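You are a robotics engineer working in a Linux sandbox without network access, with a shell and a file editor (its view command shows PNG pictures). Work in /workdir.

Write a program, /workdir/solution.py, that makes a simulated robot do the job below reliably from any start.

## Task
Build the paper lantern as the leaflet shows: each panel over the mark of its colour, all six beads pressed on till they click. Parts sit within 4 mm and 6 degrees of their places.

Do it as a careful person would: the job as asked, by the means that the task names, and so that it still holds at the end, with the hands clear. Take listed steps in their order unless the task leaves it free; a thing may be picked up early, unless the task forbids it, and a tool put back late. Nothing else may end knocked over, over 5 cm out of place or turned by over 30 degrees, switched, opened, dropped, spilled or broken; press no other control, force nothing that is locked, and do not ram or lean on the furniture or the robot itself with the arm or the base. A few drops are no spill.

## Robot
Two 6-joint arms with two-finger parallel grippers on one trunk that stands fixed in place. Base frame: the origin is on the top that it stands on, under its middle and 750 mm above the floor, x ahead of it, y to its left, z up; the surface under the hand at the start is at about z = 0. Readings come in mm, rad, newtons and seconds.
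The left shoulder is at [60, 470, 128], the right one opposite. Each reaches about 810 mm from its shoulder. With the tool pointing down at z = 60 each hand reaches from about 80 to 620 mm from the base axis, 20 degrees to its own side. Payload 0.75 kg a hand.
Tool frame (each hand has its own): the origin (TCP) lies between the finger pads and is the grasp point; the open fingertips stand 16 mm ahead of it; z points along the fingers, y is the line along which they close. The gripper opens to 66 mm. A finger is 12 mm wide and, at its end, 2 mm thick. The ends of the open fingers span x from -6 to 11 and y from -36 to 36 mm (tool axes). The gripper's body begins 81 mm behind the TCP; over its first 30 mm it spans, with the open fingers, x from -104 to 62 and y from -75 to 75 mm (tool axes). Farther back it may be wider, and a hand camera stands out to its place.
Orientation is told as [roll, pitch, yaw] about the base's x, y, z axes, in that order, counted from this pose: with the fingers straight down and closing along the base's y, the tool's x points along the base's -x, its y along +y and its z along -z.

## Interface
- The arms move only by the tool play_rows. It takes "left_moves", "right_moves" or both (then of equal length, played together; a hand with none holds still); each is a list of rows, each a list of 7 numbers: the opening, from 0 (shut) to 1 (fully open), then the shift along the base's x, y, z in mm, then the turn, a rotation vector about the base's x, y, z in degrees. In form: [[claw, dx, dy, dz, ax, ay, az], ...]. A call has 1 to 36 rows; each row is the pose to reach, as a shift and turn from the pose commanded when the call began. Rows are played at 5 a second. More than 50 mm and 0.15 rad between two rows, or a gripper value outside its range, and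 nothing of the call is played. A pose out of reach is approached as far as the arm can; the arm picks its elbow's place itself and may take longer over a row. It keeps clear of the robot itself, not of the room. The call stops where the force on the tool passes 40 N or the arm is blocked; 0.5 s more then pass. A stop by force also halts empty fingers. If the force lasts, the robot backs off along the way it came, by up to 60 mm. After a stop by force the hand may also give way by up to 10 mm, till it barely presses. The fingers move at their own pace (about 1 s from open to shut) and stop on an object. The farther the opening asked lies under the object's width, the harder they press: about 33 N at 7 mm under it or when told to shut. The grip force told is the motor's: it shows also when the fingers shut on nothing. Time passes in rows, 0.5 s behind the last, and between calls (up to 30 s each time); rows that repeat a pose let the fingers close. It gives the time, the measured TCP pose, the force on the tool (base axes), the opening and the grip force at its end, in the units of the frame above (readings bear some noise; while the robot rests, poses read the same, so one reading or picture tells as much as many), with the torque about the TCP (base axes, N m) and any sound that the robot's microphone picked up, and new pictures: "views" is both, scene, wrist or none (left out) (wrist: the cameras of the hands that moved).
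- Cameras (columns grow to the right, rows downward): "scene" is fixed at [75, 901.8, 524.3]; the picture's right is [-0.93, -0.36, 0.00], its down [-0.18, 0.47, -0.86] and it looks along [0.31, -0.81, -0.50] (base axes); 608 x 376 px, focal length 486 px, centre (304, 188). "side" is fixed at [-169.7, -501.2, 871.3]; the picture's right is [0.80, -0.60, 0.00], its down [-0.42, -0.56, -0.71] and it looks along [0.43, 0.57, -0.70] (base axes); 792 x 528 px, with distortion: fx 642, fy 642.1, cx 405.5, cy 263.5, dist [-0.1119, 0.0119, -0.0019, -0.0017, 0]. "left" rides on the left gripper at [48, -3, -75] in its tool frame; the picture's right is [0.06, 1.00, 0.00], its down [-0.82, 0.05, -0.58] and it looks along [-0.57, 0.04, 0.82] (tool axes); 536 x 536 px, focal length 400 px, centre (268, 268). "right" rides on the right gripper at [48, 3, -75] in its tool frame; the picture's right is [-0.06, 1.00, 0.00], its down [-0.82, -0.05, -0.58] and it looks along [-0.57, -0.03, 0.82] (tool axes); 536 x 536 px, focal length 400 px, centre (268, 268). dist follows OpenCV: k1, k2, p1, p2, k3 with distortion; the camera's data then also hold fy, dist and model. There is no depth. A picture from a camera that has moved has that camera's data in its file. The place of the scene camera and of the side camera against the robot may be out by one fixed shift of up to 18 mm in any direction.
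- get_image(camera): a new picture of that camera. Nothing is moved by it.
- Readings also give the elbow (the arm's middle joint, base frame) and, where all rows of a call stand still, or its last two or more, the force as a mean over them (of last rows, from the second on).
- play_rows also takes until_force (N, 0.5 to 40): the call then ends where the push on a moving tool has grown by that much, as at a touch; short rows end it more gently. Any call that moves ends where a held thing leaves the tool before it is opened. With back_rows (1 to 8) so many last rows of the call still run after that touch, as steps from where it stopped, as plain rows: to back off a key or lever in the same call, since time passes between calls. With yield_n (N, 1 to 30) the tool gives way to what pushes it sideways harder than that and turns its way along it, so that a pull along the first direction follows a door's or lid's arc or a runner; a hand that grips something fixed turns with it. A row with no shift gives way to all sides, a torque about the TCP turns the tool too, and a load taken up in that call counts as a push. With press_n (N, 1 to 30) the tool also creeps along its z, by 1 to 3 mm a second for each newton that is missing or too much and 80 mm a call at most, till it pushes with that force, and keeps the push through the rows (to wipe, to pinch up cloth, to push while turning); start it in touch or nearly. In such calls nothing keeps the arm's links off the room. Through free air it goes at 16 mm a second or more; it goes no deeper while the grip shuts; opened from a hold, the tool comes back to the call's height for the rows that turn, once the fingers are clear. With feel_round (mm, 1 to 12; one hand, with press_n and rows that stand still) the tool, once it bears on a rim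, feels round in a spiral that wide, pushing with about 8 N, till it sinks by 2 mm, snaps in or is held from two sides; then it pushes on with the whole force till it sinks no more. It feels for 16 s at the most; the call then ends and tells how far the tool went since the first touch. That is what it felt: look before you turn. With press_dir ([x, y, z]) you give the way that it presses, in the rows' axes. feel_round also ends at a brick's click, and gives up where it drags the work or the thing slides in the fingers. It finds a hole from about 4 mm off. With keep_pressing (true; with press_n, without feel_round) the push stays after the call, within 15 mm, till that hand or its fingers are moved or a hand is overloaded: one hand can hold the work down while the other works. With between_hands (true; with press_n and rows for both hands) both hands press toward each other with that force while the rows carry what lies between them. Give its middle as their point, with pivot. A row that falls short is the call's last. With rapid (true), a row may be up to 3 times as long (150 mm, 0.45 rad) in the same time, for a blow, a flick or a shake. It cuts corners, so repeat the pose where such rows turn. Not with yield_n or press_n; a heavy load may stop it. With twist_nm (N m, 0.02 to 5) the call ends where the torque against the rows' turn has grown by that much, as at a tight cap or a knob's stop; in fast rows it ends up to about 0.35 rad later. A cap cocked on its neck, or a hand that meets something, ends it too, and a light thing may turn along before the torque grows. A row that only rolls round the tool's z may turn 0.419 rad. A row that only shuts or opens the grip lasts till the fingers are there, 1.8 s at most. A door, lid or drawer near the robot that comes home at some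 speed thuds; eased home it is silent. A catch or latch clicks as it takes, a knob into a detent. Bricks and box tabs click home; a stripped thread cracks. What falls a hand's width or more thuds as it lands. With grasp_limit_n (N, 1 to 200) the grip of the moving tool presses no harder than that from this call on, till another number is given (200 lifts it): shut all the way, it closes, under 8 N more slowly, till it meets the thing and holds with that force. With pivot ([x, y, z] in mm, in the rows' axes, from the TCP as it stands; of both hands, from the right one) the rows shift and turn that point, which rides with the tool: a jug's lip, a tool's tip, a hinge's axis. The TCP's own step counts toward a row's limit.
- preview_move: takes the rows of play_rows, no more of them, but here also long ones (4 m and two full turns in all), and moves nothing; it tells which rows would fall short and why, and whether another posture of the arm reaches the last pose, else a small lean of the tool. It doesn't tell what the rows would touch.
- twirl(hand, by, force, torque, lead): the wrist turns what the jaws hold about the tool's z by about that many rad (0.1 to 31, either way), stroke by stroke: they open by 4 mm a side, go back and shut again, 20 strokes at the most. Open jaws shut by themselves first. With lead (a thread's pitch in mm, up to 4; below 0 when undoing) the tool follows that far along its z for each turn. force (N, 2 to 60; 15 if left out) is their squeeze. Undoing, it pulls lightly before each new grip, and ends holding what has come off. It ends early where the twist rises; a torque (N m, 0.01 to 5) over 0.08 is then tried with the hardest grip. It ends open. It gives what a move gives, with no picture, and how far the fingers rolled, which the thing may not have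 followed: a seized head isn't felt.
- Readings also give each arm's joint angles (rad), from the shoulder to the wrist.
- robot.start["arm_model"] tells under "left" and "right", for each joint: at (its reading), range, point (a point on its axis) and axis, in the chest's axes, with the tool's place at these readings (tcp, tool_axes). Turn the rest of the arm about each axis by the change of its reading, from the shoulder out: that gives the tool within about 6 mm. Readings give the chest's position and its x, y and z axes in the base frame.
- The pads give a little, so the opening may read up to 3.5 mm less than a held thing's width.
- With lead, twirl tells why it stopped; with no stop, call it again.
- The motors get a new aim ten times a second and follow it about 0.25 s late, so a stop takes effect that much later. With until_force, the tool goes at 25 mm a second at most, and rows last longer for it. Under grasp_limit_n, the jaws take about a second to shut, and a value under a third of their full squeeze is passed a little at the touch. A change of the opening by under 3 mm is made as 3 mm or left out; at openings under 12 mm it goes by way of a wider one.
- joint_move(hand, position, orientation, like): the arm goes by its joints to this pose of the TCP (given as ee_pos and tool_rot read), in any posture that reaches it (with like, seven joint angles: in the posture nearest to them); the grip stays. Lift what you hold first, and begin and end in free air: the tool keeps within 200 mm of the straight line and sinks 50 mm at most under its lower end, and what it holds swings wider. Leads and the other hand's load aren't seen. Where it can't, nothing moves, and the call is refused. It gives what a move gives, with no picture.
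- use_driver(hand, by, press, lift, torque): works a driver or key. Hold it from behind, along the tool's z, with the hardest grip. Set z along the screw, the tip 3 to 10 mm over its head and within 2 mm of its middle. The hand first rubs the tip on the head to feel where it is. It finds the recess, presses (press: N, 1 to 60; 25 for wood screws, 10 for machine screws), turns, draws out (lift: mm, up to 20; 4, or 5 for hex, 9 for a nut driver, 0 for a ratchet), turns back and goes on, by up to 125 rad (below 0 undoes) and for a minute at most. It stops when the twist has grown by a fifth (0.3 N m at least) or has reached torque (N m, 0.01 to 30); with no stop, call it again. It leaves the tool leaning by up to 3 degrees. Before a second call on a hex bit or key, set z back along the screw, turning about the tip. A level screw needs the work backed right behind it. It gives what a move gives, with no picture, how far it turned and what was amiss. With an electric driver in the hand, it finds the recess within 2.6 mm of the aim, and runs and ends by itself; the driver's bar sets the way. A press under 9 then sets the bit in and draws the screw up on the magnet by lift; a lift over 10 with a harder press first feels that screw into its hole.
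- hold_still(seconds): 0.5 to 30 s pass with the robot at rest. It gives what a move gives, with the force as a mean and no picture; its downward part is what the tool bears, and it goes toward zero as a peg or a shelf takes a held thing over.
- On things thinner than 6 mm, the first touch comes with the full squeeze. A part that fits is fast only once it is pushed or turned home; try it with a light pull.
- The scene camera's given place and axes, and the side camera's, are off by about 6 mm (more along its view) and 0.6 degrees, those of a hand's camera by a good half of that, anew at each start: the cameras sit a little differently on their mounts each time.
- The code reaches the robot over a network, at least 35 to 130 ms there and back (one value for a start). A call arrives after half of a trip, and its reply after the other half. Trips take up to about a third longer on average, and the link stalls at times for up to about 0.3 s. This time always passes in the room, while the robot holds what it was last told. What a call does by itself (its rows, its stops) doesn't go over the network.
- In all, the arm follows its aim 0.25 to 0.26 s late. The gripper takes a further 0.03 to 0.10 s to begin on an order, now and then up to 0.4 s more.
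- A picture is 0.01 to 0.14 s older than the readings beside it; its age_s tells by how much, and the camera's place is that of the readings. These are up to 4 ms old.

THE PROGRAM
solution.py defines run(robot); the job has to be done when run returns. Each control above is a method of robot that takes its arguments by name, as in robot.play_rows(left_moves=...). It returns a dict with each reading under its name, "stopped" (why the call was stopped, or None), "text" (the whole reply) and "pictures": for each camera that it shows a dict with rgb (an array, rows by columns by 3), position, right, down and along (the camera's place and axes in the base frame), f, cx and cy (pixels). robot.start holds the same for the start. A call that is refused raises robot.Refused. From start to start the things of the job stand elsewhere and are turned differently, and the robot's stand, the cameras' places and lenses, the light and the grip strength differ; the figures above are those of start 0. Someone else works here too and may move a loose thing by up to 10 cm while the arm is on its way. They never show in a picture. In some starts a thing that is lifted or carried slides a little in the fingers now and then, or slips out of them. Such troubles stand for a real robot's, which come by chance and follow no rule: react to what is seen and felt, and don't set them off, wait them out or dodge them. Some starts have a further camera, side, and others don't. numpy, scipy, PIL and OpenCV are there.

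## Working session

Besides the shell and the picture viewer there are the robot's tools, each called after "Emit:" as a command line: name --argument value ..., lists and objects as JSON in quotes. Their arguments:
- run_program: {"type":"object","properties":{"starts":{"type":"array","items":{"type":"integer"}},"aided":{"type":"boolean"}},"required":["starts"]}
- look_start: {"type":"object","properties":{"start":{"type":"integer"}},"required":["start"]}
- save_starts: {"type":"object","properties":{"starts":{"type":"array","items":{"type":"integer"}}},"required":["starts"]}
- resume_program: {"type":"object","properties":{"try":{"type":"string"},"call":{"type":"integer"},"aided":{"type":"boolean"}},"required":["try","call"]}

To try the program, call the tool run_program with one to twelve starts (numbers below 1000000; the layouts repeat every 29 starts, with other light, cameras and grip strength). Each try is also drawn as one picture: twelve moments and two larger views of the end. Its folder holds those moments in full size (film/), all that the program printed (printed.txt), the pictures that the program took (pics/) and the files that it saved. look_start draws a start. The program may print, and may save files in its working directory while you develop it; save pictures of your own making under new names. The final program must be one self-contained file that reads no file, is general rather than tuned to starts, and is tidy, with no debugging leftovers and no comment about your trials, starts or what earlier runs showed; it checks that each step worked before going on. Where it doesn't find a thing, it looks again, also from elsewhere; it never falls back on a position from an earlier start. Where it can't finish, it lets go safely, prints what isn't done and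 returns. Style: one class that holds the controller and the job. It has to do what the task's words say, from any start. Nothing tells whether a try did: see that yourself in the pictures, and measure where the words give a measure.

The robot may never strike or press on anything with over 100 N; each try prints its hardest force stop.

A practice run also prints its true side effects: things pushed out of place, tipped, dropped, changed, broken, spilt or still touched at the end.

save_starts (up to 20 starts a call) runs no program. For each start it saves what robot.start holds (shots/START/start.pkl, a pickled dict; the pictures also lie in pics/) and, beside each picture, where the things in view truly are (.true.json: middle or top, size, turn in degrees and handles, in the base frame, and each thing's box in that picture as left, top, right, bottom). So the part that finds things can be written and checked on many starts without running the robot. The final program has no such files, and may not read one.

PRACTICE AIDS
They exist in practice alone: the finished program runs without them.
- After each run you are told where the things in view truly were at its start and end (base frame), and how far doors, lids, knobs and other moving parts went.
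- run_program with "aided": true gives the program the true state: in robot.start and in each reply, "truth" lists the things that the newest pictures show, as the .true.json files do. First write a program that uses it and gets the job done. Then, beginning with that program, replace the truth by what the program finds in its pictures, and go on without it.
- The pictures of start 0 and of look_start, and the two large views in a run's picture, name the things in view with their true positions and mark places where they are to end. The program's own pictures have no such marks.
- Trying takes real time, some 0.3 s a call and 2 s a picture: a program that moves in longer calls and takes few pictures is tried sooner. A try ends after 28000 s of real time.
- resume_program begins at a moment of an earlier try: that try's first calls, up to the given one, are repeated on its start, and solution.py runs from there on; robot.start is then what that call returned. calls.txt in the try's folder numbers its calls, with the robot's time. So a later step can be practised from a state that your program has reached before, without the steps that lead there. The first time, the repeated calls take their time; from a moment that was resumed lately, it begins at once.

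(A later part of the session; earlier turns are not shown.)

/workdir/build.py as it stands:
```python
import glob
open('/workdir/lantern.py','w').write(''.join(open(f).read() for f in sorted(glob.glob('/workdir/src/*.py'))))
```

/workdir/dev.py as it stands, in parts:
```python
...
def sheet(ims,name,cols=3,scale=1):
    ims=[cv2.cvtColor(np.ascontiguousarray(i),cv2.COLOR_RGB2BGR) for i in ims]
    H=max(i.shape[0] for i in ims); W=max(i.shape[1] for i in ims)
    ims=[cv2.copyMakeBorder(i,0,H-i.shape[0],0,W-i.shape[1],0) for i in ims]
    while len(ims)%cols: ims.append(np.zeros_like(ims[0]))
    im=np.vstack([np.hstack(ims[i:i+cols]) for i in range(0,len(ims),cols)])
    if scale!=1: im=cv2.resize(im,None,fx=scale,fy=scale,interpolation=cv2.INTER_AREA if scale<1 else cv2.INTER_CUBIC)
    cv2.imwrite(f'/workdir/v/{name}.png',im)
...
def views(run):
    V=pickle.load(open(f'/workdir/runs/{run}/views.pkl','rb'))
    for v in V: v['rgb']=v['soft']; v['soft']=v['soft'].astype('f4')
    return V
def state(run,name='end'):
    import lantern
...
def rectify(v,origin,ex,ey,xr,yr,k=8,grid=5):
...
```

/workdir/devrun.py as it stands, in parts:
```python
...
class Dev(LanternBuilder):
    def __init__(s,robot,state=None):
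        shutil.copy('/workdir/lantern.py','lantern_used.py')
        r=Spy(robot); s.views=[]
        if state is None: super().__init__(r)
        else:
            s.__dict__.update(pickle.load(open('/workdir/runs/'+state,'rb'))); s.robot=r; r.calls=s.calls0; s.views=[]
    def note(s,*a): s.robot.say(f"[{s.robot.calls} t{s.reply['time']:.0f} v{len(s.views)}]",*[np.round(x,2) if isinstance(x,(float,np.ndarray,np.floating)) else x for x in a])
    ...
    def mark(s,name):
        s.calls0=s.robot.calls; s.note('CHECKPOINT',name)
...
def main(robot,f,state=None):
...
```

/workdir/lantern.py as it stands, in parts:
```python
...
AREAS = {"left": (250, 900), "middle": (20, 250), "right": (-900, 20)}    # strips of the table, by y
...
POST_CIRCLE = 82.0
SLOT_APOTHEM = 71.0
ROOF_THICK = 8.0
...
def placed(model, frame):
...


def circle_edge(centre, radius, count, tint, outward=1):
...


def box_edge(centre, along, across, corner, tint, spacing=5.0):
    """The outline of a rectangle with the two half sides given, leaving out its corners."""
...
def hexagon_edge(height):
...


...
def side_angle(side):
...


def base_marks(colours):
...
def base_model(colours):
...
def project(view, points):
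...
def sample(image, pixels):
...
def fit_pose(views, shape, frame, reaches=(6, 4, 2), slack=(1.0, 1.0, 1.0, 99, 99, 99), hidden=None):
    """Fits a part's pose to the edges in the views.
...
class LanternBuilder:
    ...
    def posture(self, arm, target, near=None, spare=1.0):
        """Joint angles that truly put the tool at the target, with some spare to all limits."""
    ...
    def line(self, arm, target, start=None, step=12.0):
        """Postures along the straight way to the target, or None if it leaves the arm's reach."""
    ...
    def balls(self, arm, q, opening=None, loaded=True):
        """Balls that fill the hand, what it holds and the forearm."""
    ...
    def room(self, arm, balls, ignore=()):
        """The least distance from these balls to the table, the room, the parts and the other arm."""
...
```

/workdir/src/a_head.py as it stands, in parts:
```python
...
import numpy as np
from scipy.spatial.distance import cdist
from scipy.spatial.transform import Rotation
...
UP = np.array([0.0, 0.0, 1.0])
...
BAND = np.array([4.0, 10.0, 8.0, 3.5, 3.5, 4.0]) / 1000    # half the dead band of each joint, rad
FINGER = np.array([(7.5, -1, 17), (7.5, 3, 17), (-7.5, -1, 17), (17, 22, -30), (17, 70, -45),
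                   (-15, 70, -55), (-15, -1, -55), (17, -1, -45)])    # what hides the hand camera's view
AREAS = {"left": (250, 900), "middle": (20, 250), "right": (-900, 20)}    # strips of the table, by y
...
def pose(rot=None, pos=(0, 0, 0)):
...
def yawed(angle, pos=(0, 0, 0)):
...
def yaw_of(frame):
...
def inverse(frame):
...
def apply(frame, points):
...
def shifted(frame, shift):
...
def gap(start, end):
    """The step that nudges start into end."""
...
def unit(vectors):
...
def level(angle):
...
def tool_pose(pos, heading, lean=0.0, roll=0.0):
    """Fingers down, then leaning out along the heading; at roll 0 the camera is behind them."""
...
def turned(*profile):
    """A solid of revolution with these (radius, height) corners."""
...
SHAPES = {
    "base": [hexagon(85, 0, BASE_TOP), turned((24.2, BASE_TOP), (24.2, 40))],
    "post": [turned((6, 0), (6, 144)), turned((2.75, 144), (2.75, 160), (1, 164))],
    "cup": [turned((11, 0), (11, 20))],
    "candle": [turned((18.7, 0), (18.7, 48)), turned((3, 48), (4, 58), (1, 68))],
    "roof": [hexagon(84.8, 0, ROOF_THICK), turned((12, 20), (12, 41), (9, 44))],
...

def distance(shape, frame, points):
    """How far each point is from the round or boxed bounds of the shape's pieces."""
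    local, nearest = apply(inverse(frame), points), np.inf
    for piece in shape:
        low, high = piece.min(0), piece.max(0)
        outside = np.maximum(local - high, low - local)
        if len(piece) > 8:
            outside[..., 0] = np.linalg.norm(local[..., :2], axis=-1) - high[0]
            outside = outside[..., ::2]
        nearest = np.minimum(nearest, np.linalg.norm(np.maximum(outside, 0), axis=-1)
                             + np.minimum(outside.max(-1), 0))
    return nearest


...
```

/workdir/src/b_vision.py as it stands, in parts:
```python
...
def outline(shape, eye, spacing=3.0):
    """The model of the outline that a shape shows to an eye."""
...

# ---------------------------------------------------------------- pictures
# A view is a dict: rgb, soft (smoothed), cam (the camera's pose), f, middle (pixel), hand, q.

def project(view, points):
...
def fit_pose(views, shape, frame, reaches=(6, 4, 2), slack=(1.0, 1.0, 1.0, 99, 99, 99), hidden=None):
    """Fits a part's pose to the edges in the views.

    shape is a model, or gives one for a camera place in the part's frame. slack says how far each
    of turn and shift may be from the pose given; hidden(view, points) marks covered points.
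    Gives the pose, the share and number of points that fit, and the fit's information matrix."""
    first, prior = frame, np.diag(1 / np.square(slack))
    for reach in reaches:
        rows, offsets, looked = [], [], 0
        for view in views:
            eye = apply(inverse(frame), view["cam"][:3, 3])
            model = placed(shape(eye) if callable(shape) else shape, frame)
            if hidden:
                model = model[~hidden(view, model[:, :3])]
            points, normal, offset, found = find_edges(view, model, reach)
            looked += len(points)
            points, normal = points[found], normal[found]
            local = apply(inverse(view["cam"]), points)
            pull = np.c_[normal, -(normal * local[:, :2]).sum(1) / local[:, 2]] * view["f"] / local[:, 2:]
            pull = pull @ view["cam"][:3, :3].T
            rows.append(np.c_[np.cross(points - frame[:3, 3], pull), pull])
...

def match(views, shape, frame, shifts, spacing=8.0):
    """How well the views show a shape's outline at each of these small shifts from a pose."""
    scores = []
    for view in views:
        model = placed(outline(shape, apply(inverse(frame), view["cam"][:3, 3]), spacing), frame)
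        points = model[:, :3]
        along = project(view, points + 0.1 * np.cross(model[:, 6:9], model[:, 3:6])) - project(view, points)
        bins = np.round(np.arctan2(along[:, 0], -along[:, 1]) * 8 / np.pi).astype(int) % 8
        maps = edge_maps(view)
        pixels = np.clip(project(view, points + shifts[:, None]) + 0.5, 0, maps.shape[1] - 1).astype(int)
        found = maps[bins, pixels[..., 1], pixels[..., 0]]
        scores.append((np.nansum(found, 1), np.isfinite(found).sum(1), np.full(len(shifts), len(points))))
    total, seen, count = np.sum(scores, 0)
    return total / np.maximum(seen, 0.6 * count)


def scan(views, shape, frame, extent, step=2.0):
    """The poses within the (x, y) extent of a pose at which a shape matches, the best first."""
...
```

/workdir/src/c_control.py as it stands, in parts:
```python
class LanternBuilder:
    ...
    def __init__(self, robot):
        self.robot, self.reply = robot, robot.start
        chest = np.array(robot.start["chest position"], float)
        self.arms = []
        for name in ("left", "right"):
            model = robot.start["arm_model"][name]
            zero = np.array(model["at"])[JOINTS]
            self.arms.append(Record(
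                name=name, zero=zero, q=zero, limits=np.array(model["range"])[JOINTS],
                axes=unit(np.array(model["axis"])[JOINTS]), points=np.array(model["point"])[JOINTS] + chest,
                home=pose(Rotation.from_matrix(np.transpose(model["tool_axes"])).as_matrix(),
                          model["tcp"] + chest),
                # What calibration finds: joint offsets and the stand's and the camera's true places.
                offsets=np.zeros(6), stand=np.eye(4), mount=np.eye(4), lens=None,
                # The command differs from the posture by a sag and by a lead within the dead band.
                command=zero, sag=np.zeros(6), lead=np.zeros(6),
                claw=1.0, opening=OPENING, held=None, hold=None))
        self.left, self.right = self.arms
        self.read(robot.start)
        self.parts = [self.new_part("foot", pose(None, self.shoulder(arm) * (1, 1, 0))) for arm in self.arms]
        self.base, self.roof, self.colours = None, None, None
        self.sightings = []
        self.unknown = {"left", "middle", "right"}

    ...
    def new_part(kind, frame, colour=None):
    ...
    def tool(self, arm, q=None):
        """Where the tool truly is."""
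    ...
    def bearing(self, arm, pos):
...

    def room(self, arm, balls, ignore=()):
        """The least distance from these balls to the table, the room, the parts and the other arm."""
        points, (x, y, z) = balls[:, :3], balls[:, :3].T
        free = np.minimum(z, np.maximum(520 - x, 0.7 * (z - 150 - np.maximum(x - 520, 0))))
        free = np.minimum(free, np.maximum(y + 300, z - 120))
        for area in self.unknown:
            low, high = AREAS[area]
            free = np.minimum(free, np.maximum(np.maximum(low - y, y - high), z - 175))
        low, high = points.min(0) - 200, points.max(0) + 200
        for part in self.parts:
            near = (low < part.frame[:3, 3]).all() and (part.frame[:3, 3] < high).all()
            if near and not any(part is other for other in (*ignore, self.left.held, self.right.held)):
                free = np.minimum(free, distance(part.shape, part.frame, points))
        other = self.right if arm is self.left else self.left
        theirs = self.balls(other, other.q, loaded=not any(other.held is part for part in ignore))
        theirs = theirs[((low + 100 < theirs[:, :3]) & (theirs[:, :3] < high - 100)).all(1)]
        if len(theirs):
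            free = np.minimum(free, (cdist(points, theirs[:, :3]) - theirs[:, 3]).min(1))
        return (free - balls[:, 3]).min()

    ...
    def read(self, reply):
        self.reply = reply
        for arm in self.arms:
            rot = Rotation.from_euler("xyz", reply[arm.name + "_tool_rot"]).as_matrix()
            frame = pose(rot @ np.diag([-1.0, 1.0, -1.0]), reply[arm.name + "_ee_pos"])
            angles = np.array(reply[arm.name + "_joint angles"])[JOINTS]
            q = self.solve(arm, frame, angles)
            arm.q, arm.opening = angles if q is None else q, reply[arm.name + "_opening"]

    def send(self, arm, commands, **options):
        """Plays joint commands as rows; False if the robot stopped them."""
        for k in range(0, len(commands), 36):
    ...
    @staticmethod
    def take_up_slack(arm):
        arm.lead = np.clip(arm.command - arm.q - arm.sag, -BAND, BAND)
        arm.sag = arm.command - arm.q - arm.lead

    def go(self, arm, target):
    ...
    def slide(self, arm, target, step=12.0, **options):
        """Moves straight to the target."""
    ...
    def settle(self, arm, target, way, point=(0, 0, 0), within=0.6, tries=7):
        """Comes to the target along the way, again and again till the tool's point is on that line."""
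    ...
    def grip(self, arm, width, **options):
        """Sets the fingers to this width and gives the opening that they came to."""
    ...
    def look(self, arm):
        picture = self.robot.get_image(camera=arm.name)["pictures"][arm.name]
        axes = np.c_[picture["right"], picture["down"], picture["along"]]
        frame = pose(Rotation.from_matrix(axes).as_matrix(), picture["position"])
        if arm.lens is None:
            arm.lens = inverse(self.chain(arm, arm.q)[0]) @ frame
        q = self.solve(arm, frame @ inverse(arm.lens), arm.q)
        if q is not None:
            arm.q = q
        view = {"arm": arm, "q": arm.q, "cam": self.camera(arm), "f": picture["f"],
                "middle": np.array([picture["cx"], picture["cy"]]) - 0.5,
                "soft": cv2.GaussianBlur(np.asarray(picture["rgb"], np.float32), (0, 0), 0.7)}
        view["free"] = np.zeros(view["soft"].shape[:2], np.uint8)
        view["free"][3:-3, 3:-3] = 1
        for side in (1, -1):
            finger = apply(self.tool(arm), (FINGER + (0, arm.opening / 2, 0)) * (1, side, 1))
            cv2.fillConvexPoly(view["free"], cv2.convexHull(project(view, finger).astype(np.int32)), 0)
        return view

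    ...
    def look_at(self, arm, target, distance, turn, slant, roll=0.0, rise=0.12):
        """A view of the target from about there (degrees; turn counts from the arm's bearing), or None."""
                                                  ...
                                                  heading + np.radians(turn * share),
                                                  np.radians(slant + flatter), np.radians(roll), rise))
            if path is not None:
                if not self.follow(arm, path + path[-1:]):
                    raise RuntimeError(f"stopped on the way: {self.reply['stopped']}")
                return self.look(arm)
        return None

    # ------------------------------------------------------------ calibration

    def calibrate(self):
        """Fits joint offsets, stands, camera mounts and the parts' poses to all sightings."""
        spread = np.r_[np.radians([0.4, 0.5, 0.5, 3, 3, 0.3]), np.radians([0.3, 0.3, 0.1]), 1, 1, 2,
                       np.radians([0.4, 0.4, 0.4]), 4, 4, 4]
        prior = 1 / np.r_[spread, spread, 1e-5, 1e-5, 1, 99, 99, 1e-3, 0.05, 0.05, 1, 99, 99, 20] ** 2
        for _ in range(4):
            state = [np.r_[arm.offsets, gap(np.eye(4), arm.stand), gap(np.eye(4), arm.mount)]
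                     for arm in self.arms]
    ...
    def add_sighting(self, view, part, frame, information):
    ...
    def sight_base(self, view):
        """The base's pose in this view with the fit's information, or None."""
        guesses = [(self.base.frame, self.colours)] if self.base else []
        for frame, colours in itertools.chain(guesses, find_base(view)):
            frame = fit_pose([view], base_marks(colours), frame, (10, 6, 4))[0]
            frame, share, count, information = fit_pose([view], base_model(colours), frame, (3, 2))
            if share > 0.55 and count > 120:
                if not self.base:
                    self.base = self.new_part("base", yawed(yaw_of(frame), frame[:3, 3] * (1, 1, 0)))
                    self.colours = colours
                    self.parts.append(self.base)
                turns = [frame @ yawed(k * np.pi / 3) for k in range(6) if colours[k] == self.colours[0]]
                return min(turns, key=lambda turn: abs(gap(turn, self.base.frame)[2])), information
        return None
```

View /workdir/v/s1.png

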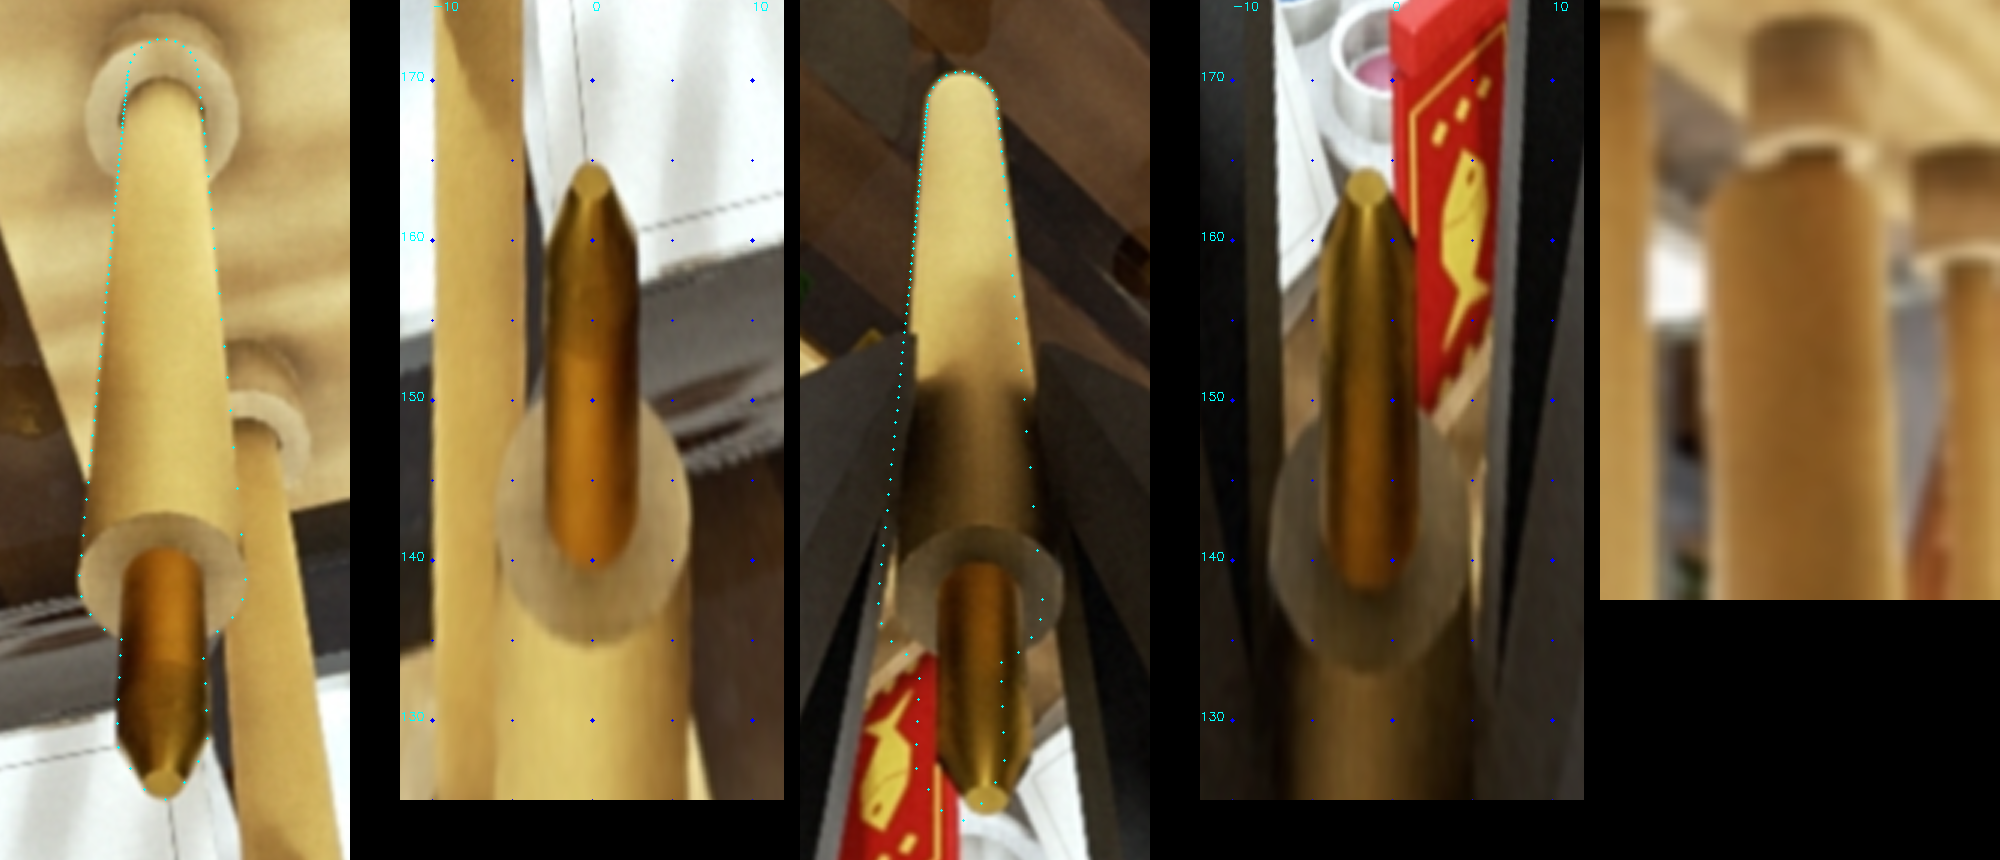

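```bash
cd /workdir; python3 - <<'E'
s=open('src/a_head.py').read()
s=s.replace('''[turned((6, 0), (6, 144)), turned((2.75, 144), (2.75, 160), (1, 164))]''','''[turned((4.2, 0), (6, 2), (6, 143.5)), turned((3, 143.5), (3, 160), (1.2, 164))]''')
s=s.replace('''FINGER = np.array([(7.5, -1, 17), (7.5, 3, 17), (-7.5, -1, 17), (17, 22, -30), (17, 70, -45),
                   (-15, 70, -55), (-15, -1, -55), (17, -1, -45)])''','''FINGER = np.array([(7.5, -0.5, 17), (7.5, 3.5, 17), (-7, -0.5, 17), (19, 22, -30), (17, 70, -45),
                   (-15, 70, -55), (-33, 4, -55)])''')
s=s.replace("from scipy.spatial.distance","from scipy.spatial import ConvexHull\nfrom scipy.spatial.distance")
s+='''PLANES = {kind: [np.unique(ConvexHull(piece[::4 if len(piece) > 12 else 1]).equations.round(3), axis=0)
                 for piece in shape] for kind, shape in SHAPES.items()}


def covered(kind, frame, eye, points):
    """Which points a part hides from an eye."""
    eye, points = apply(inverse(frame), eye), apply(inverse(frame), points)
    rays = points - eye - 2.5 * unit(points - eye)
    hidden = np.zeros(len(points), bool)
    for planes in PLANES[kind]:
        rate = rays @ planes[:, :3].T + 1e-9
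        cross = (0.6 - planes[:, 3] - planes[:, :3] @ eye) / rate
        hidden |= np.where(rate < 0, cross, 0).max(1) < np.where(rate > 0, cross, 1).min(1).clip(max=1)
    return hidden
'''
open('src/a_head.py','w').write(s)
s=open('src/c_control.py').read()
s=s.replace('''        view["free"] = np.zeros(view["soft"].shape[:2], np.uint8)
''','''        view["free"] = np.zeros(view["soft"].shape[:2], np.uint8)
''')
s=s.replace('''    def take_up''','''    def take_up''')
s=s.replace('''            arm.q, arm.opening = angles if q is None else q, reply[arm.name + "_opening"]
''','''            arm.q, arm.opening = angles if q is None else q, reply[arm.name + "_opening"]
            if arm.held:
                arm.held.frame = self.tool(arm) @ arm.hold
''')
s=s.replace('''    # ------------------------------------------------------------ calibration
''','''    def fit(self, part, views, frame=None, reaches=(7, 4, 2), slack=(0.02, 0.02, 0.001, 9, 9, 3), model=None):
        """Fits a part's pose to views, leaving out what other parts hide."""
        frame = part.frame if frame is None else frame
        others = [other for other in self.parts if other is not part and other.kind != "foot"]

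        def hidden(view, points):
            return np.any([covered(other.kind, other.frame, view["cam"][:3, 3], points)
                           for other in others] + [np.zeros(len(points), bool)], axis=0)

        if model is None:
            model = functools.partial(outline, part.shape, spacing=SPACING[part.kind])
        return fit_pose(views, model, frame, reaches, slack, hidden)

    # ------------------------------------------------------------ calibration
''')
s=s.replace('''            frame = fit_pose([view], base_marks(colours), frame, (10, 6, 4))[0]
            frame, share, count, information = fit_pose([view], base_model(colours), frame, (3, 2))
''','''            frame = self.fit(self.base, [view], frame, (10, 6, 4), LOOSE, base_marks(colours))[0]
            frame, share, count, information = self.fit(self.base, [view], frame, (3, 2), LOOSE,
                                                        base_model(colours))
''')
open('src/c_control.py','w').write(s)
s=open('src/a_head.py').read()
s=s.replace('''def distance(shape''','''SPACING = {"post": 1.5, "candle": 2.0, "roof": 4.0, "bead": 1.0, "panel": 3.0}    # of outline points
LOOSE = (1.0, 1.0, 1.0, 99, 99, 99)


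def distance(shape''').replace('''140))]}


SPACING''','''140))]}
SPACING''')
open('src/a_head.py','w').write(s)
E
python3 build.py
cat > solution.py <<'E'
import sys; sys.path.insert(0,'/workdir')
from devrun import *
def job(b):
    L,R=b.left,b.right
    for p in b.parts: p.shape=SHAPES[p.kind]
    post=L.held
    hole=apply(b.base.frame,82*level(np.pi)+32*UP); hd=b.bearing(L,hole)
    def check():
        v=b.look(L); g,sh,n,_=b.fit(post,[v],slack=(.04,.04,.04,5,5,5)); L.hold=inverse(b.tool(L))@g; post.frame=g; b.note('hold',L.hold[:3,3],np.degrees(L.hold[:2,2]),sh,n); return v
    check()
    b.go(L,tool_pose(hole+UP*(135+15),hd)); v=check()
    g,sh,n,_=b.fit(b.base,[v],None,(4,2),(1e-4,1e-4,.01,3,3,.3),base_model(b.colours)); b.note('base',gap(b.base.frame,g)[3:],sh,n)
    hole=apply(g,82*level(np.pi)+32*UP)
    seat=yawed(yaw_of(post.frame),hole); G=seat@inverse(L.hold)
    b.note('settle',b.settle(L,shifted(G,UP*4),-UP,L.hold[:3,3]))
    for z in (-7,-14,-20,-26,-32):
        b.slide(L,shifted(G,UP*z),touching=True); b.note(z,post.frame[:3,3]-hole,b.reply['left_ft_force'],b.reply['left_torque'])
    check()
    b.slide(L,shifted(G,UP*-22),touching=True); b.note(post.frame[:3,3]-hole)
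    b.grip(L,32); L.held=None; b.note(b.tool(L)[:3,3]-G[:3,3])
    b.slide(L,shifted(G,UP*60)); vs=[b.look(L)]
    vs+=[b.look_at(L,hole+UP*70,220,t,50) for t in (-50,40)]
    g,sh,n,_=b.fit(post,vs); b.note('post',g[:3,3]-hole,np.degrees(g[:2,2]),sh,n); post.frame=g
    b.mark('one')
def run(robot): main(robot,job,'011_start0/lifted.pkl')
E
```

```text
(no output)
```

Emit:
resume_program --try "011_start0" --call 40 --aided true

```text
start 0: the program ran to its end; ended at 56 s after 1 calls; force stops 0; side effects: pl post5 is still touched; picture: runs/012_start0/film.png
truly, at the start (base frame, mm): lantern base middle [234.0, 203.0, 20.0], turned -173.0 degrees; bamboo post middle [470.0, 505.0, 90.0], turned -90.0 degrees; bamboo post middle [470.0, 430.0, 90.0], turned -90.0 degrees; bamboo post middle [470.0, 355.0, 90.0], turned -90.0 degrees; bamboo post middle [410.0, 505.0, 90.0], turned -90.0 degrees; bamboo post middle [410.0, 430.0, 90.0], turned -90.0 degrees; bamboo post middle [410.0, 355.0, 90.0], turned -90.0 degrees; battery candle middle [300.0, 439.0, 42.0], turned -79.0 degrees; lantern roof middle [239.0, -147.0, 30.0], turned 104.0 degrees; red lantern panel middle [468.0, -69.0, 84.0], turned -90.0 degrees; yellow lantern panel middle [422.0, -69.0, 84.0], turned -90.0 degrees; green lantern panel middle [376.0, -69.0, 84.0], turned -90.0 degrees; red lantern panel middle [422.0, -159.0, 84.0], turned -90.0 degrees; yellow lantern panel middle [376.0, -159.0, 84.0], turned -90.0 degrees; green lantern panel middle [468.0, -159.0, 84.0], turned -90.0 degrees; gold bead middle [358.0, 330.0, 18.0], turned 153.0 degrees
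truly, at the end (base frame, mm): lantern base middle [234.0, 203.0, 20.0], turned -173.0 degrees; bamboo post middle [470.0, 505.0, 90.0], turned -90.0 degrees; bamboo post middle [470.0, 430.0, 90.0], turned -90.0 degrees; bamboo post middle [470.0, 355.0, 90.0], turned -90.0 degrees; bamboo post middle [410.0, 505.0, 90.0], turned -90.0 degrees; bamboo post middle [410.0, 430.0, 90.0], turned -90.0 degrees; bamboo post middle [410.0, 356.0, 149.0], turned -91.0 degrees; battery candle middle [300.0, 439.0, 42.0], turned -79.0 degrees; lantern roof middle [239.0, -147.0, 30.0], turned 104.0 degrees; red lantern panel middle [468.0, -69.0, 84.0], turned -90.0 degrees; yellow lantern panel middle [422.0, -69.0, 84.0], turned -90.0 degrees; green lantern panel middle [376.0, -69.0, 84.0], turned -90.0 degrees; red lantern panel middle [422.0, -159.0, 84.0], turned -90.0 degrees; yellow lantern panel middle [376.0, -159.0, 84.0], turned -90.0 degrees; green lantern panel middle [468.0, -159.0, 84.0], turned -90.0 degrees; gold bead middle [358.0, 330.0, 18.0], turned 153.0 degrees
Traceback (most recent call last):
  File "/workdir/devrun.py", line 37, in main
    try: f(b)
         ~^^^
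  File "solution.py", line 11, in job
    b.go(L,tool_pose(hole+UP*(135+15),hd)); v=check()
    ~~~~^^^^^^^^^^^^^^^^^^^^^^^^^^^^^^^^^^
  File "/workdir/lantern.py", line 683, in go
    raise RuntimeError("no clear way")
RuntimeError: no clear way
```

```bash
cd /workdir; tail -n 12 runs/012_start0/dbg.txt | head -3; python3 - <<'E'
from dev import *
from lantern import *
b=state('011_start0','lifted'); L=b.left
hole=apply(b.base.frame,82*level(np.pi)+32*UP); hd=b.bearing(L,hole); T=tool_pose(hole+UP*150,hd)
q=b.posture(L,T); print(hole,q,L.limits.T)
print(b.room(L,b.balls(L,L.q)),b.room(L,b.balls(L,q)),b.unknown)
for z in (90,150,210):
    for pull in (0,70,140): 
        f=b.tool(L); l=b.line(L,shifted(f,UP*z-pull*level(b.bearing(L,f[:3,3])))); print(z,pull,l is not None and min(b.room(L,b.balls(L,x)) for x in l))
E
```

```text
[41 t56 v1] Traceback (most recent call last):
  File "/workdir/devrun.py", line 37, in main
    try: f(b)
[188.62 266.74  32.  ] [ 1.01 -0.38  2.11 -0.03  1.44 -0.  ] [[-3.05 -1.82  0.03 -3.05 -1.83 -3.05]
 [ 3.05  1.22  3.11  3.05  2.2   3.05]]
37.55444494750096 14.23651519694566 {'right'}
90 0 48.80431331773006
90 70 46.53597932968766
90 140 43.95668879991027
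150 0 49.092765473901295
150 70 48.25549059488195
150 140 45.86727632458074
210 0 False
210 70 False
210 140 False
```

```bash
cd /workdir; head -1 runs/012_start0/dbg.txt; python3 - <<'E'
from dev import *
from lantern import *
b=state('012_start0','end'); L=b.left
hole=apply(b.base.frame,82*level(np.pi)+32*UP); hd=b.bearing(L,hole); T=tool_pose(hole+UP*150,hd)
q=b.posture(L,T)
print(b.room(L,b.balls(L,L.q)),b.room(L,b.balls(L,q)),b.unknown, L.hold)
E
```

```text
[41 t56 v1] hold [ -2.41  -0.71 190.14] [0.02 0.46] 0.57 40
-4.213553061000754 -16.77579995364144 {'right'} [[ -0.95   0.33   0.    -2.41]
 [  0.33   0.95   0.01  -0.71]
 [  0.     0.01  -1.   190.14]
 [  0.     0.     0.     1.  ]]
```

```bash
cd /workdir; python3 - <<'E'
s=open('devrun.py').read()
s=s.replace("r.calls=s.calls0; s.views=[]","r.calls=s.calls0; s.views=[]; s.read(robot.start)\n            for p in s.parts: p.shape=SHAPES[p.kind]")
open('devrun.py','w').write(s)
E
```

```text
(no output)
```

Emit:
resume_program --try "011_start0" --call 40 --aided true

```text
start 0: the program ran to its end; ended at 86 s after 22 calls; force stops 0; side effects: none; picture: runs/013_start0/film.png
truly, at the start (base frame, mm): lantern base middle [234.0, 203.0, 20.0], turned -173.0 degrees; bamboo post middle [470.0, 505.0, 90.0], turned -90.0 degrees; bamboo post middle [470.0, 430.0, 90.0], turned -90.0 degrees; bamboo post middle [470.0, 355.0, 90.0], turned -90.0 degrees; bamboo post middle [410.0, 505.0, 90.0], turned -90.0 degrees; bamboo post middle [410.0, 430.0, 90.0], turned -90.0 degrees; bamboo post middle [410.0, 355.0, 90.0], turned -90.0 degrees; battery candle middle [300.0, 439.0, 42.0], turned -79.0 degrees; lantern roof middle [239.0, -147.0, 30.0], turned 104.0 degrees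; red lantern panel middle [468.0, -69.0, 84.0], turned -90.0 degrees; yellow lantern panel middle [422.0, -69.0, 84.0], turned -90.0 degrees; green lantern panel middle [376.0, -69.0, 84.0], turned -90.0 degrees; red lantern panel middle [422.0, -159.0, 84.0], turned -90.0 degrees; yellow lantern panel middle [376.0, -159.0, 84.0], turned -90.0 degrees; green lantern panel middle [468.0, -159.0, 84.0], turned -90.0 degrees; gold bead middle [358.0, 330.0, 18.0], turned 153.0 degrees
truly, at the end (base frame, mm): lantern base middle [234.0, 203.0, 20.0], turned -173.0 degrees; bamboo post middle [470.0, 505.0, 90.0], turned -90.0 degrees; bamboo post middle [470.0, 430.0, 90.0], turned -90.0 degrees; bamboo post middle [470.0, 355.0, 90.0], turned -90.0 degrees; bamboo post middle [410.0, 505.0, 90.0], turned -90.0 degrees; bamboo post middle [410.0, 430.0, 90.0], turned -90.0 degrees; bamboo post middle [185.0, 268.0, 90.0], turned -132.0 degrees; battery candle middle [300.0, 439.0, 42.0], turned -79.0 degrees; lantern roof middle [239.0, -147.0, 30.0], turned 104.0 degrees; red lantern panel middle [468.0, -69.0, 84.0], turned -90.0 degrees; yellow lantern panel middle [422.0, -69.0, 84.0], turned -90.0 degrees; green lantern panel middle [376.0, -69.0, 84.0], turned -90.0 degrees; red lantern panel middle [422.0, -159.0, 84.0], turned -90.0 degrees; yellow lantern panel middle [376.0, -159.0, 84.0], turned -90.0 degrees; green lantern panel middle [468.0, -159.0, 84.0], turned -90.0 degrees; gold bead middle [358.0, 330.0, 18.0], turned 153.0 degrees
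```

```bash
cd /workdir; cut -c1-200 runs/013_start0/dbg.txt; python3 -c "
from dev import *
V=views('013_start0')
sheet([v['rgb'] for v in V[1:]],'s1',5,0.7)
"
```

```text
[41 t56 v1] hold [ -3.36  -0.24 135.18] [1.43 0.48] 0.9 71
[43 t60 v2] hold [ -3.17  -0.17 134.83] [1.45 0.44] 0.85 67
[43 t60 v2] base [ 0.1   0.13 -0.07] 0.81 151
[48 t68 v2] settle 0.76
[49 t69 v2] -7 [-0.17  0.3  -6.18] [1.0, -0.5, 3.0] [0.05, 0.06, -0.05]
[50 t70 v2] -14 [ -0.65   0.52 -12.98] [0.5, -0.5, 2.7] [0.0, 0.02, -0.08]
[51 t71 v2] -20 [ -1.01   0.67 -19.07] [1.0, 0.6, 1.8] [0.03, 0.07, -0.08]
[52 t72 v2] -26 [ -0.52   0.41 -23.57] [0.7, -0.1, 8.7] [0.14, 0.13, -0.06]
[53 t73 v2] -32 [  2.6   -3.73 -23.87] [-1.0, 1.8, 20.3] [-0.02, 0.05, 0.05]
[54 t73 v3] hold [  0.44  -0.49 133.73] [-0.04  0.59] 0.77 46
[55 t74 v3] [ -2.59   2.15 -20.34]
[56 t76 v3] [  0.24  -1.   -21.55]
[62 t86 v6] post [ -0.75   0.15 -22.83] [ 0.18 -0.03] 0.81 286
[62 t86 v6] CHECKPOINT one
[62 t86 v6] CHECKPOINT end
```

View /workdir/v/s1.png

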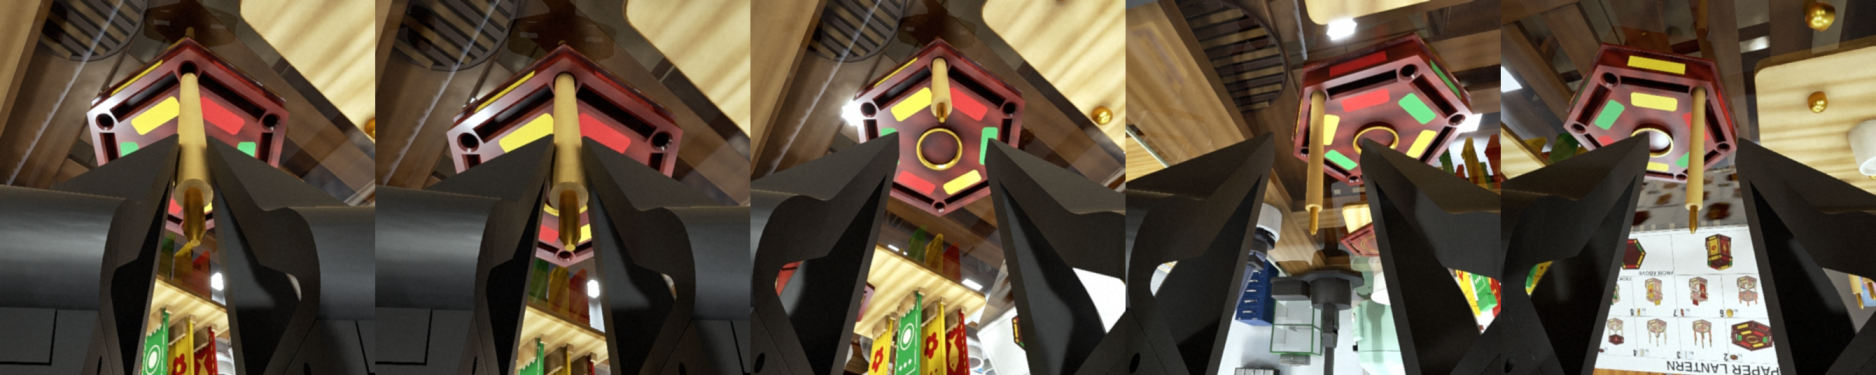

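```bash
cd /workdir
python3 - <<'E'
from dev import *
from lantern import *
V=views('008_start0')
def roof_model():
    P=[]
    for s in range(6):
        P.append(placed(np.vstack([box_edge((71,0,8),(4.35,0,0),(0,31.4,0),3,"dark",6),hexagon_edge(8)]),yawed(side_angle(s))))
        P.append(circle_edge(82*level(s*np.pi/3)+8*UP,3.4,8,"dark"))
    return np.vstack(P)
M=roof_model(); ims=[]
for i in (20,21):
    v=V[i]
    best=max((fit_pose([v],M,yawed(np.radians(102.8),(239+dx,-152+dy,8)),(12,8,4,3,2),LOOSE) for dx in (-8,0,8) for dy in (-8,0,8)),key=lambda r:r[1])
    f=best[0]; print(f[:3,3],best[1:3],apply(inverse(f),v['cam'][:3,3]))
    ims.append(rectify(v,apply(f,(0,0,8)),(f@yawed(np.pi/6))[:3,0],(f@yawed(np.pi/6))[:3,1],(-20,100),(-50,55),7,5))
    r=np.arange(30,66,.25); a=np.arange(0,6.28,.05)
    P=apply(f,r[:,None,None]*np.array([level(x) for x in a])[None]+8*UP); c=sample(v['soft'],project(v,P))[...,1]; c=np.median(c,1); print([(x,int(y)) for x,y in zip(r,c) if y>np.median(c)+25])
sheet(ims,'s1',2,1)
E
```

```text
[ 238.98 -152.26    7.16] (0.8188405797101449, 226) [-28.71  42.86 367.  ]
[(np.float64(45.0), 142), (np.float64(45.25), 156), (np.float64(45.5), 171), (np.float64(45.75), 188), (np.float64(46.0), 204), (np.float64(46.25), 214), (np.float64(46.5), 222), (np.float64(46.75), 223), (np.float64(47.0), 219), (np.float64(47.25), 210), (np.float64(47.5), 198), (np.float64(47.75), 183), (np.float64(48.0), 167), (np.float64(48.25), 152), (np.float64(48.5), 140), (np.float64(51.0), 137), (np.float64(51.25), 151), (np.float64(51.5), 168), (np.float64(51.75), 185), (np.float64(52.0), 200), (np.float64(52.25), 212), (np.float64(52.5), 220), (np.float64(52.75), 222), (np.float64(53.0), 217), (np.float64(53.25), 209), (np.float64(53.5), 197), (np.float64(53.75),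 180), (np.float64(54.0), 164), (np.float64(54.25), 148)]
[ 238.16 -151.23    7.38] (0.8046875, 206) [-25.52  31.12 263.44]
[(np.float64(45.5), 125), (np.float64(45.75), 146), (np.float64(46.0), 165), (np.float64(46.25), 182), (np.float64(46.5), 193), (np.float64(46.75), 199), (np.float64(47.0), 194), (np.float64(47.25), 180), (np.float64(47.5), 163), (np.float64(47.75), 141), (np.float64(48.0), 122), (np.float64(51.5), 127), (np.float64(51.75), 148), (np.float64(52.0), 169), (np.float64(52.25), 186), (np.float64(52.5), 197), (np.float64(52.75), 201), (np.float64(53.0), 197), (np.float64(53.25), 187), (np.float64(53.5), 169), (np.float64(53.75), 148), (np.float64(54.0), 128), (np.float64(54.25), 112)]
```

View /workdir/v/s1.png

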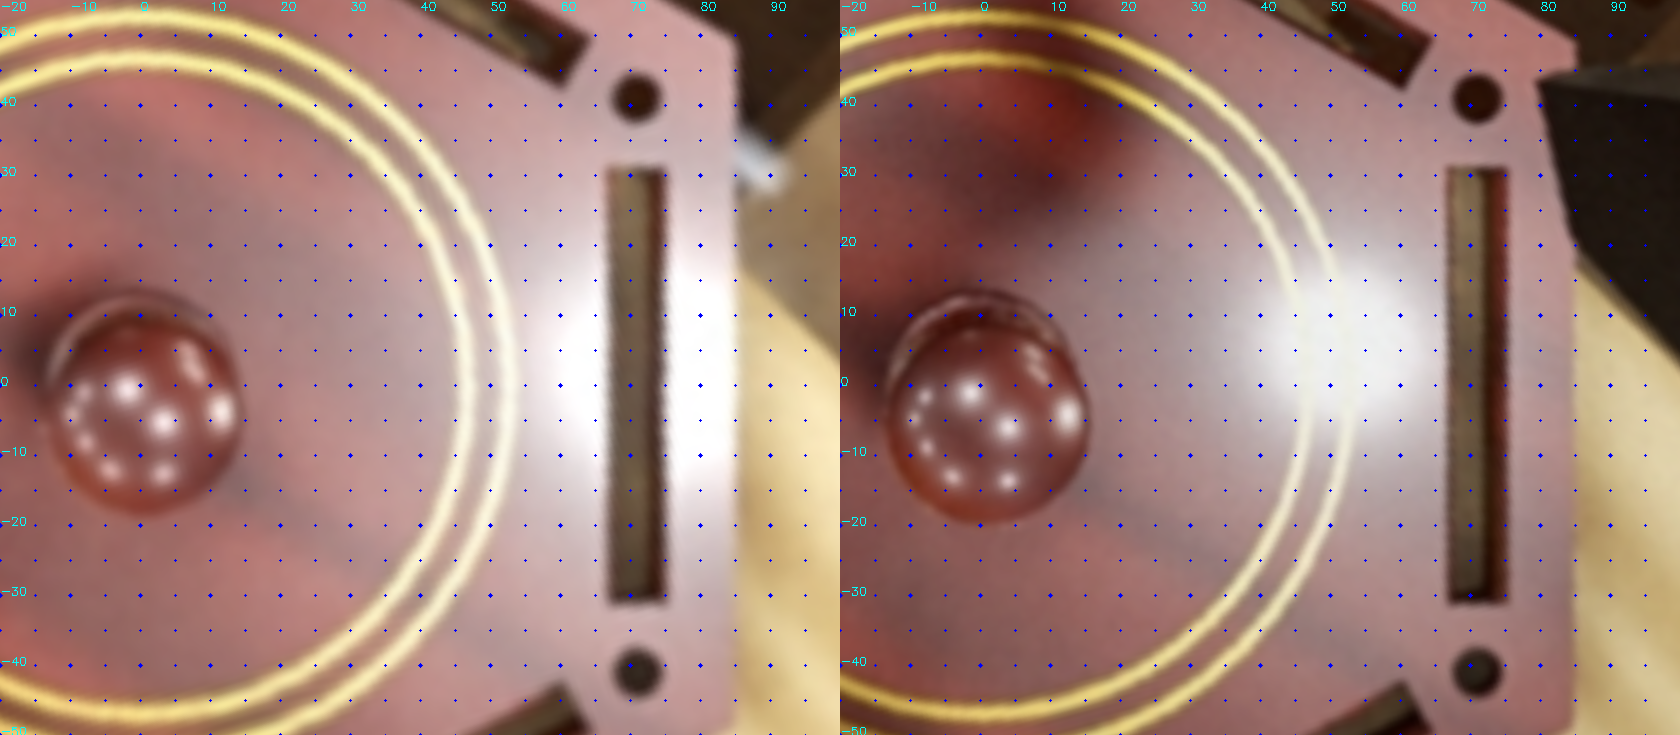

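```bash
cd /workdir; python3 - <<'E'
s=open('src/b_vision.py').read()
s=s.replace('''

# ---------------------------------------------------------------- pictures''','''

def roof_circles():
    return np.vstack([circle_edge(ROOF_THICK * UP, 53.7, 48, "yellow"),
                      circle_edge(ROOF_THICK * UP, 45.7, 48, "yellow", -1)])


def roof_model():
    parts = [roof_circles()]
    for side in range(6):
        wall = [box_edge((SLOT_APOTHEM, 0, ROOF_THICK), (4.35, 0, 0), (0, 31.3, 0), 3, "dark", 5),
                hexagon_edge(ROOF_THICK)]
        parts.append(placed(np.vstack(wall), yawed(side_angle(side))))
        parts.append(circle_edge(POST_CIRCLE * level(side * np.pi / 3) + ROOF_THICK * UP, 3.5, 8, "dark"))
    return np.vstack(parts)


# ---------------------------------------------------------------- pictures''')
s=s.replace('''def match(views, shape, frame, shifts, spacing=8.0):
    """How well the views show a shape's outline at each of these small shifts from a pose."""''','''def seen_from(view, shape, frame):
    """The model in its place; shape is a model, or gives one for an eye in the part's frame."""
    return placed(shape(apply(inverse(frame), view["cam"][:3, 3])) if callable(shape) else shape, frame)


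def match(views, shape, frame, shifts):
    """How well the views show a model's edges at each of these small shifts from a pose."""''')
s=s.replace('''placed(outline(shape, apply(inverse(frame), view["cam"][:3, 3]), spacing), frame)''','''seen_from(view, shape, frame)''')
s=s.replace('''            eye = apply(inverse(frame), view["cam"][:3, 3])
            model = placed(shape(eye) if callable(shape) else shape, frame)
''','''            model = seen_from(view, shape, frame)
''')
s=s.replace('''    shape is a model, or gives one for a camera place in the part's frame. slack says how far each
    of turn and shift may be from the pose given; hidden(view, points) marks covered points.
''','''    slack says how far each of turn and shift may be from the pose given; hidden(view, points) marks
    covered points.
''')
s+='''

def find_roof(view, middle, extent):
    """Guesses at the roof's pose: its circles give the place, its slots the turn."""
    guesses = []
    for _, frame in scan([view], roof_circles()[::2], pose(None, middle), extent, 2.5)[:3]:
        turns = [frame @ yawed(angle) for angle in np.radians(np.arange(0, 60, 2))]
        guesses.append(max(turns, key=lambda turn: match([view], roof_model(), turn, np.zeros((1, 3)))[0]))
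    return guesses
'''
open('src/b_vision.py','w').write(s)
s=open('src/c_control.py').read()
s=s.replace('''self.unknown = {"left", "middle", "right"}''','''self.floors = dict.fromkeys(AREAS, 175.0)''')
s=s.replace('''        for area in self.unknown:
            low, high = AREAS[area]
            free = np.minimum(free, np.maximum(np.maximum(low - y, y - high), z - 175))
''','''        for area, (low, high) in AREAS.items() if floors else ():
            free = np.minimum(free, np.maximum(np.maximum(low - y, y - high), z - self.floors[area]))
''').replace("def room(self, arm, balls, ignore=()):","def room(self, arm, balls, ignore=(), floors=True):")
s+='''
    def sight_roof(self, view, guesses):
        for frame in guesses:
            frame = self.fit(self.roof, [view], frame, (10, 6, 4), LOOSE, roof_model()[96:])[0]
            frame, share, count, information = self.fit(self.roof, [view], frame, (3, 2), LOOSE, roof_model())
            if share > 0.55 and count > 120:
                if not self.roof:
                    self.roof = self.new_part("roof", frame)
                    self.parts.append(self.roof)
                turns = [frame @ yawed(k * np.pi / 3) for k in range(6)]
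                return min(turns, key=lambda turn: abs(gap(turn, self.roof.frame)[2])), information
        return None
'''
open('src/c_control.py','w').write(s)
E
python3 build.py
cat > solution.py <<'E'
import sys; sys.path.insert(0,'/workdir')
from devrun import *
def job(b):
    L,R=b.left,b.right
    for a in b.arms: b.send(a,[a.command]*2); b.look(a)
    def tag(v,t):
        if v: b.views[-1]['tag']=t
        else: b.note('NO VIEW',t)
        return v
    if b.tool(R)[1,3]>-200: b.go(R,tool_pose((250,-250,290),.8))
    else: b.slide(R,shifted(b.tool(R),UP*90),step=30)
    c=np.array([260,160,20.])
    for d,t,s,r in ((400,0,15,0),(260,0,5,0),(250,60,25,40),(250,70,20,-30),(300,0,45,0),(250,-60,25,30),(260,-70,15,-50),(210,0,10,0)):
        v=tag(b.look_at(L,c,d,t,s,r),'base'); g=b.sight_base(v)
        if g: e=gap(g[0],b.base.frame); b.add_sighting(v,b.base,*g); c=apply(b.base.frame,(0,0,20)); b.note('base',e[3:]); b.floors['middle']=40
        else: b.note('no base')
    b.note(b.base.frame[:3,3],np.degrees(L.offsets),L.mount[:3,3])
    for d,t,s in((340,0,35),(330,45,35),(330,-45,35)): tag(b.look_at(L,(435,c[1]+265,80),d,t,s),'posts')
    for p,t in(((250,330,10),30),((270,450,10),0),((250,590,10),-30),((370,350,10),0),((370,540,10),0)): tag(b.look_at(L,p,350,t,12,rise=.2),'board')
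    b.go(L,tool_pose((250,400,290),0))
    for d,t,s,r in ((300,0,45,0),(330,-25,45,40),(330,25,45,-40)):
        v=tag(b.look_at(R,c,d,t,s,r),'base'); g=v and b.sight_base(v)
        if g: e=gap(g[0],b.base.frame); b.add_sighting(v,b.base,*g); b.note('Rbase',e[3:])
        else: b.note('no base')
    m=np.array([225,c[1]-290,16])
    for d,t,s,r in ((380,0,12,0),(270,0,5,0),(270,60,20,40),(270,-50,25,-30),(270,-60,15,40),(280,10,40,0)):
        v=tag(b.look_at(R,m,d,t,s,r),'roof'); t0=time.process_time(); g=v and b.sight_roof(v,[b.roof.frame] if b.roof else find_roof(v,m*(1,1,0)+8*UP,(100,140)))
        if g: e=gap(g[0],b.roof.frame); b.add_sighting(v,b.roof,*g); m=apply(b.roof.frame,(0,0,8)); b.note('roof',e[3:],time.process_time()-t0)
        else: b.note('no roof')
    b.note(b.roof.frame[:3,3],np.degrees(b.roof.frame[:2,2]),np.degrees(R.offsets),R.mount[:3,3])
    for d,t,s in((250,0,25),(250,-45,30),(250,40,30),(200,0,10)): tag(b.look_at(R,(428,c[1]-275,150),d,t,s),'panels')
def run(robot): main(robot,job)
E
```

```text
(no output)
```

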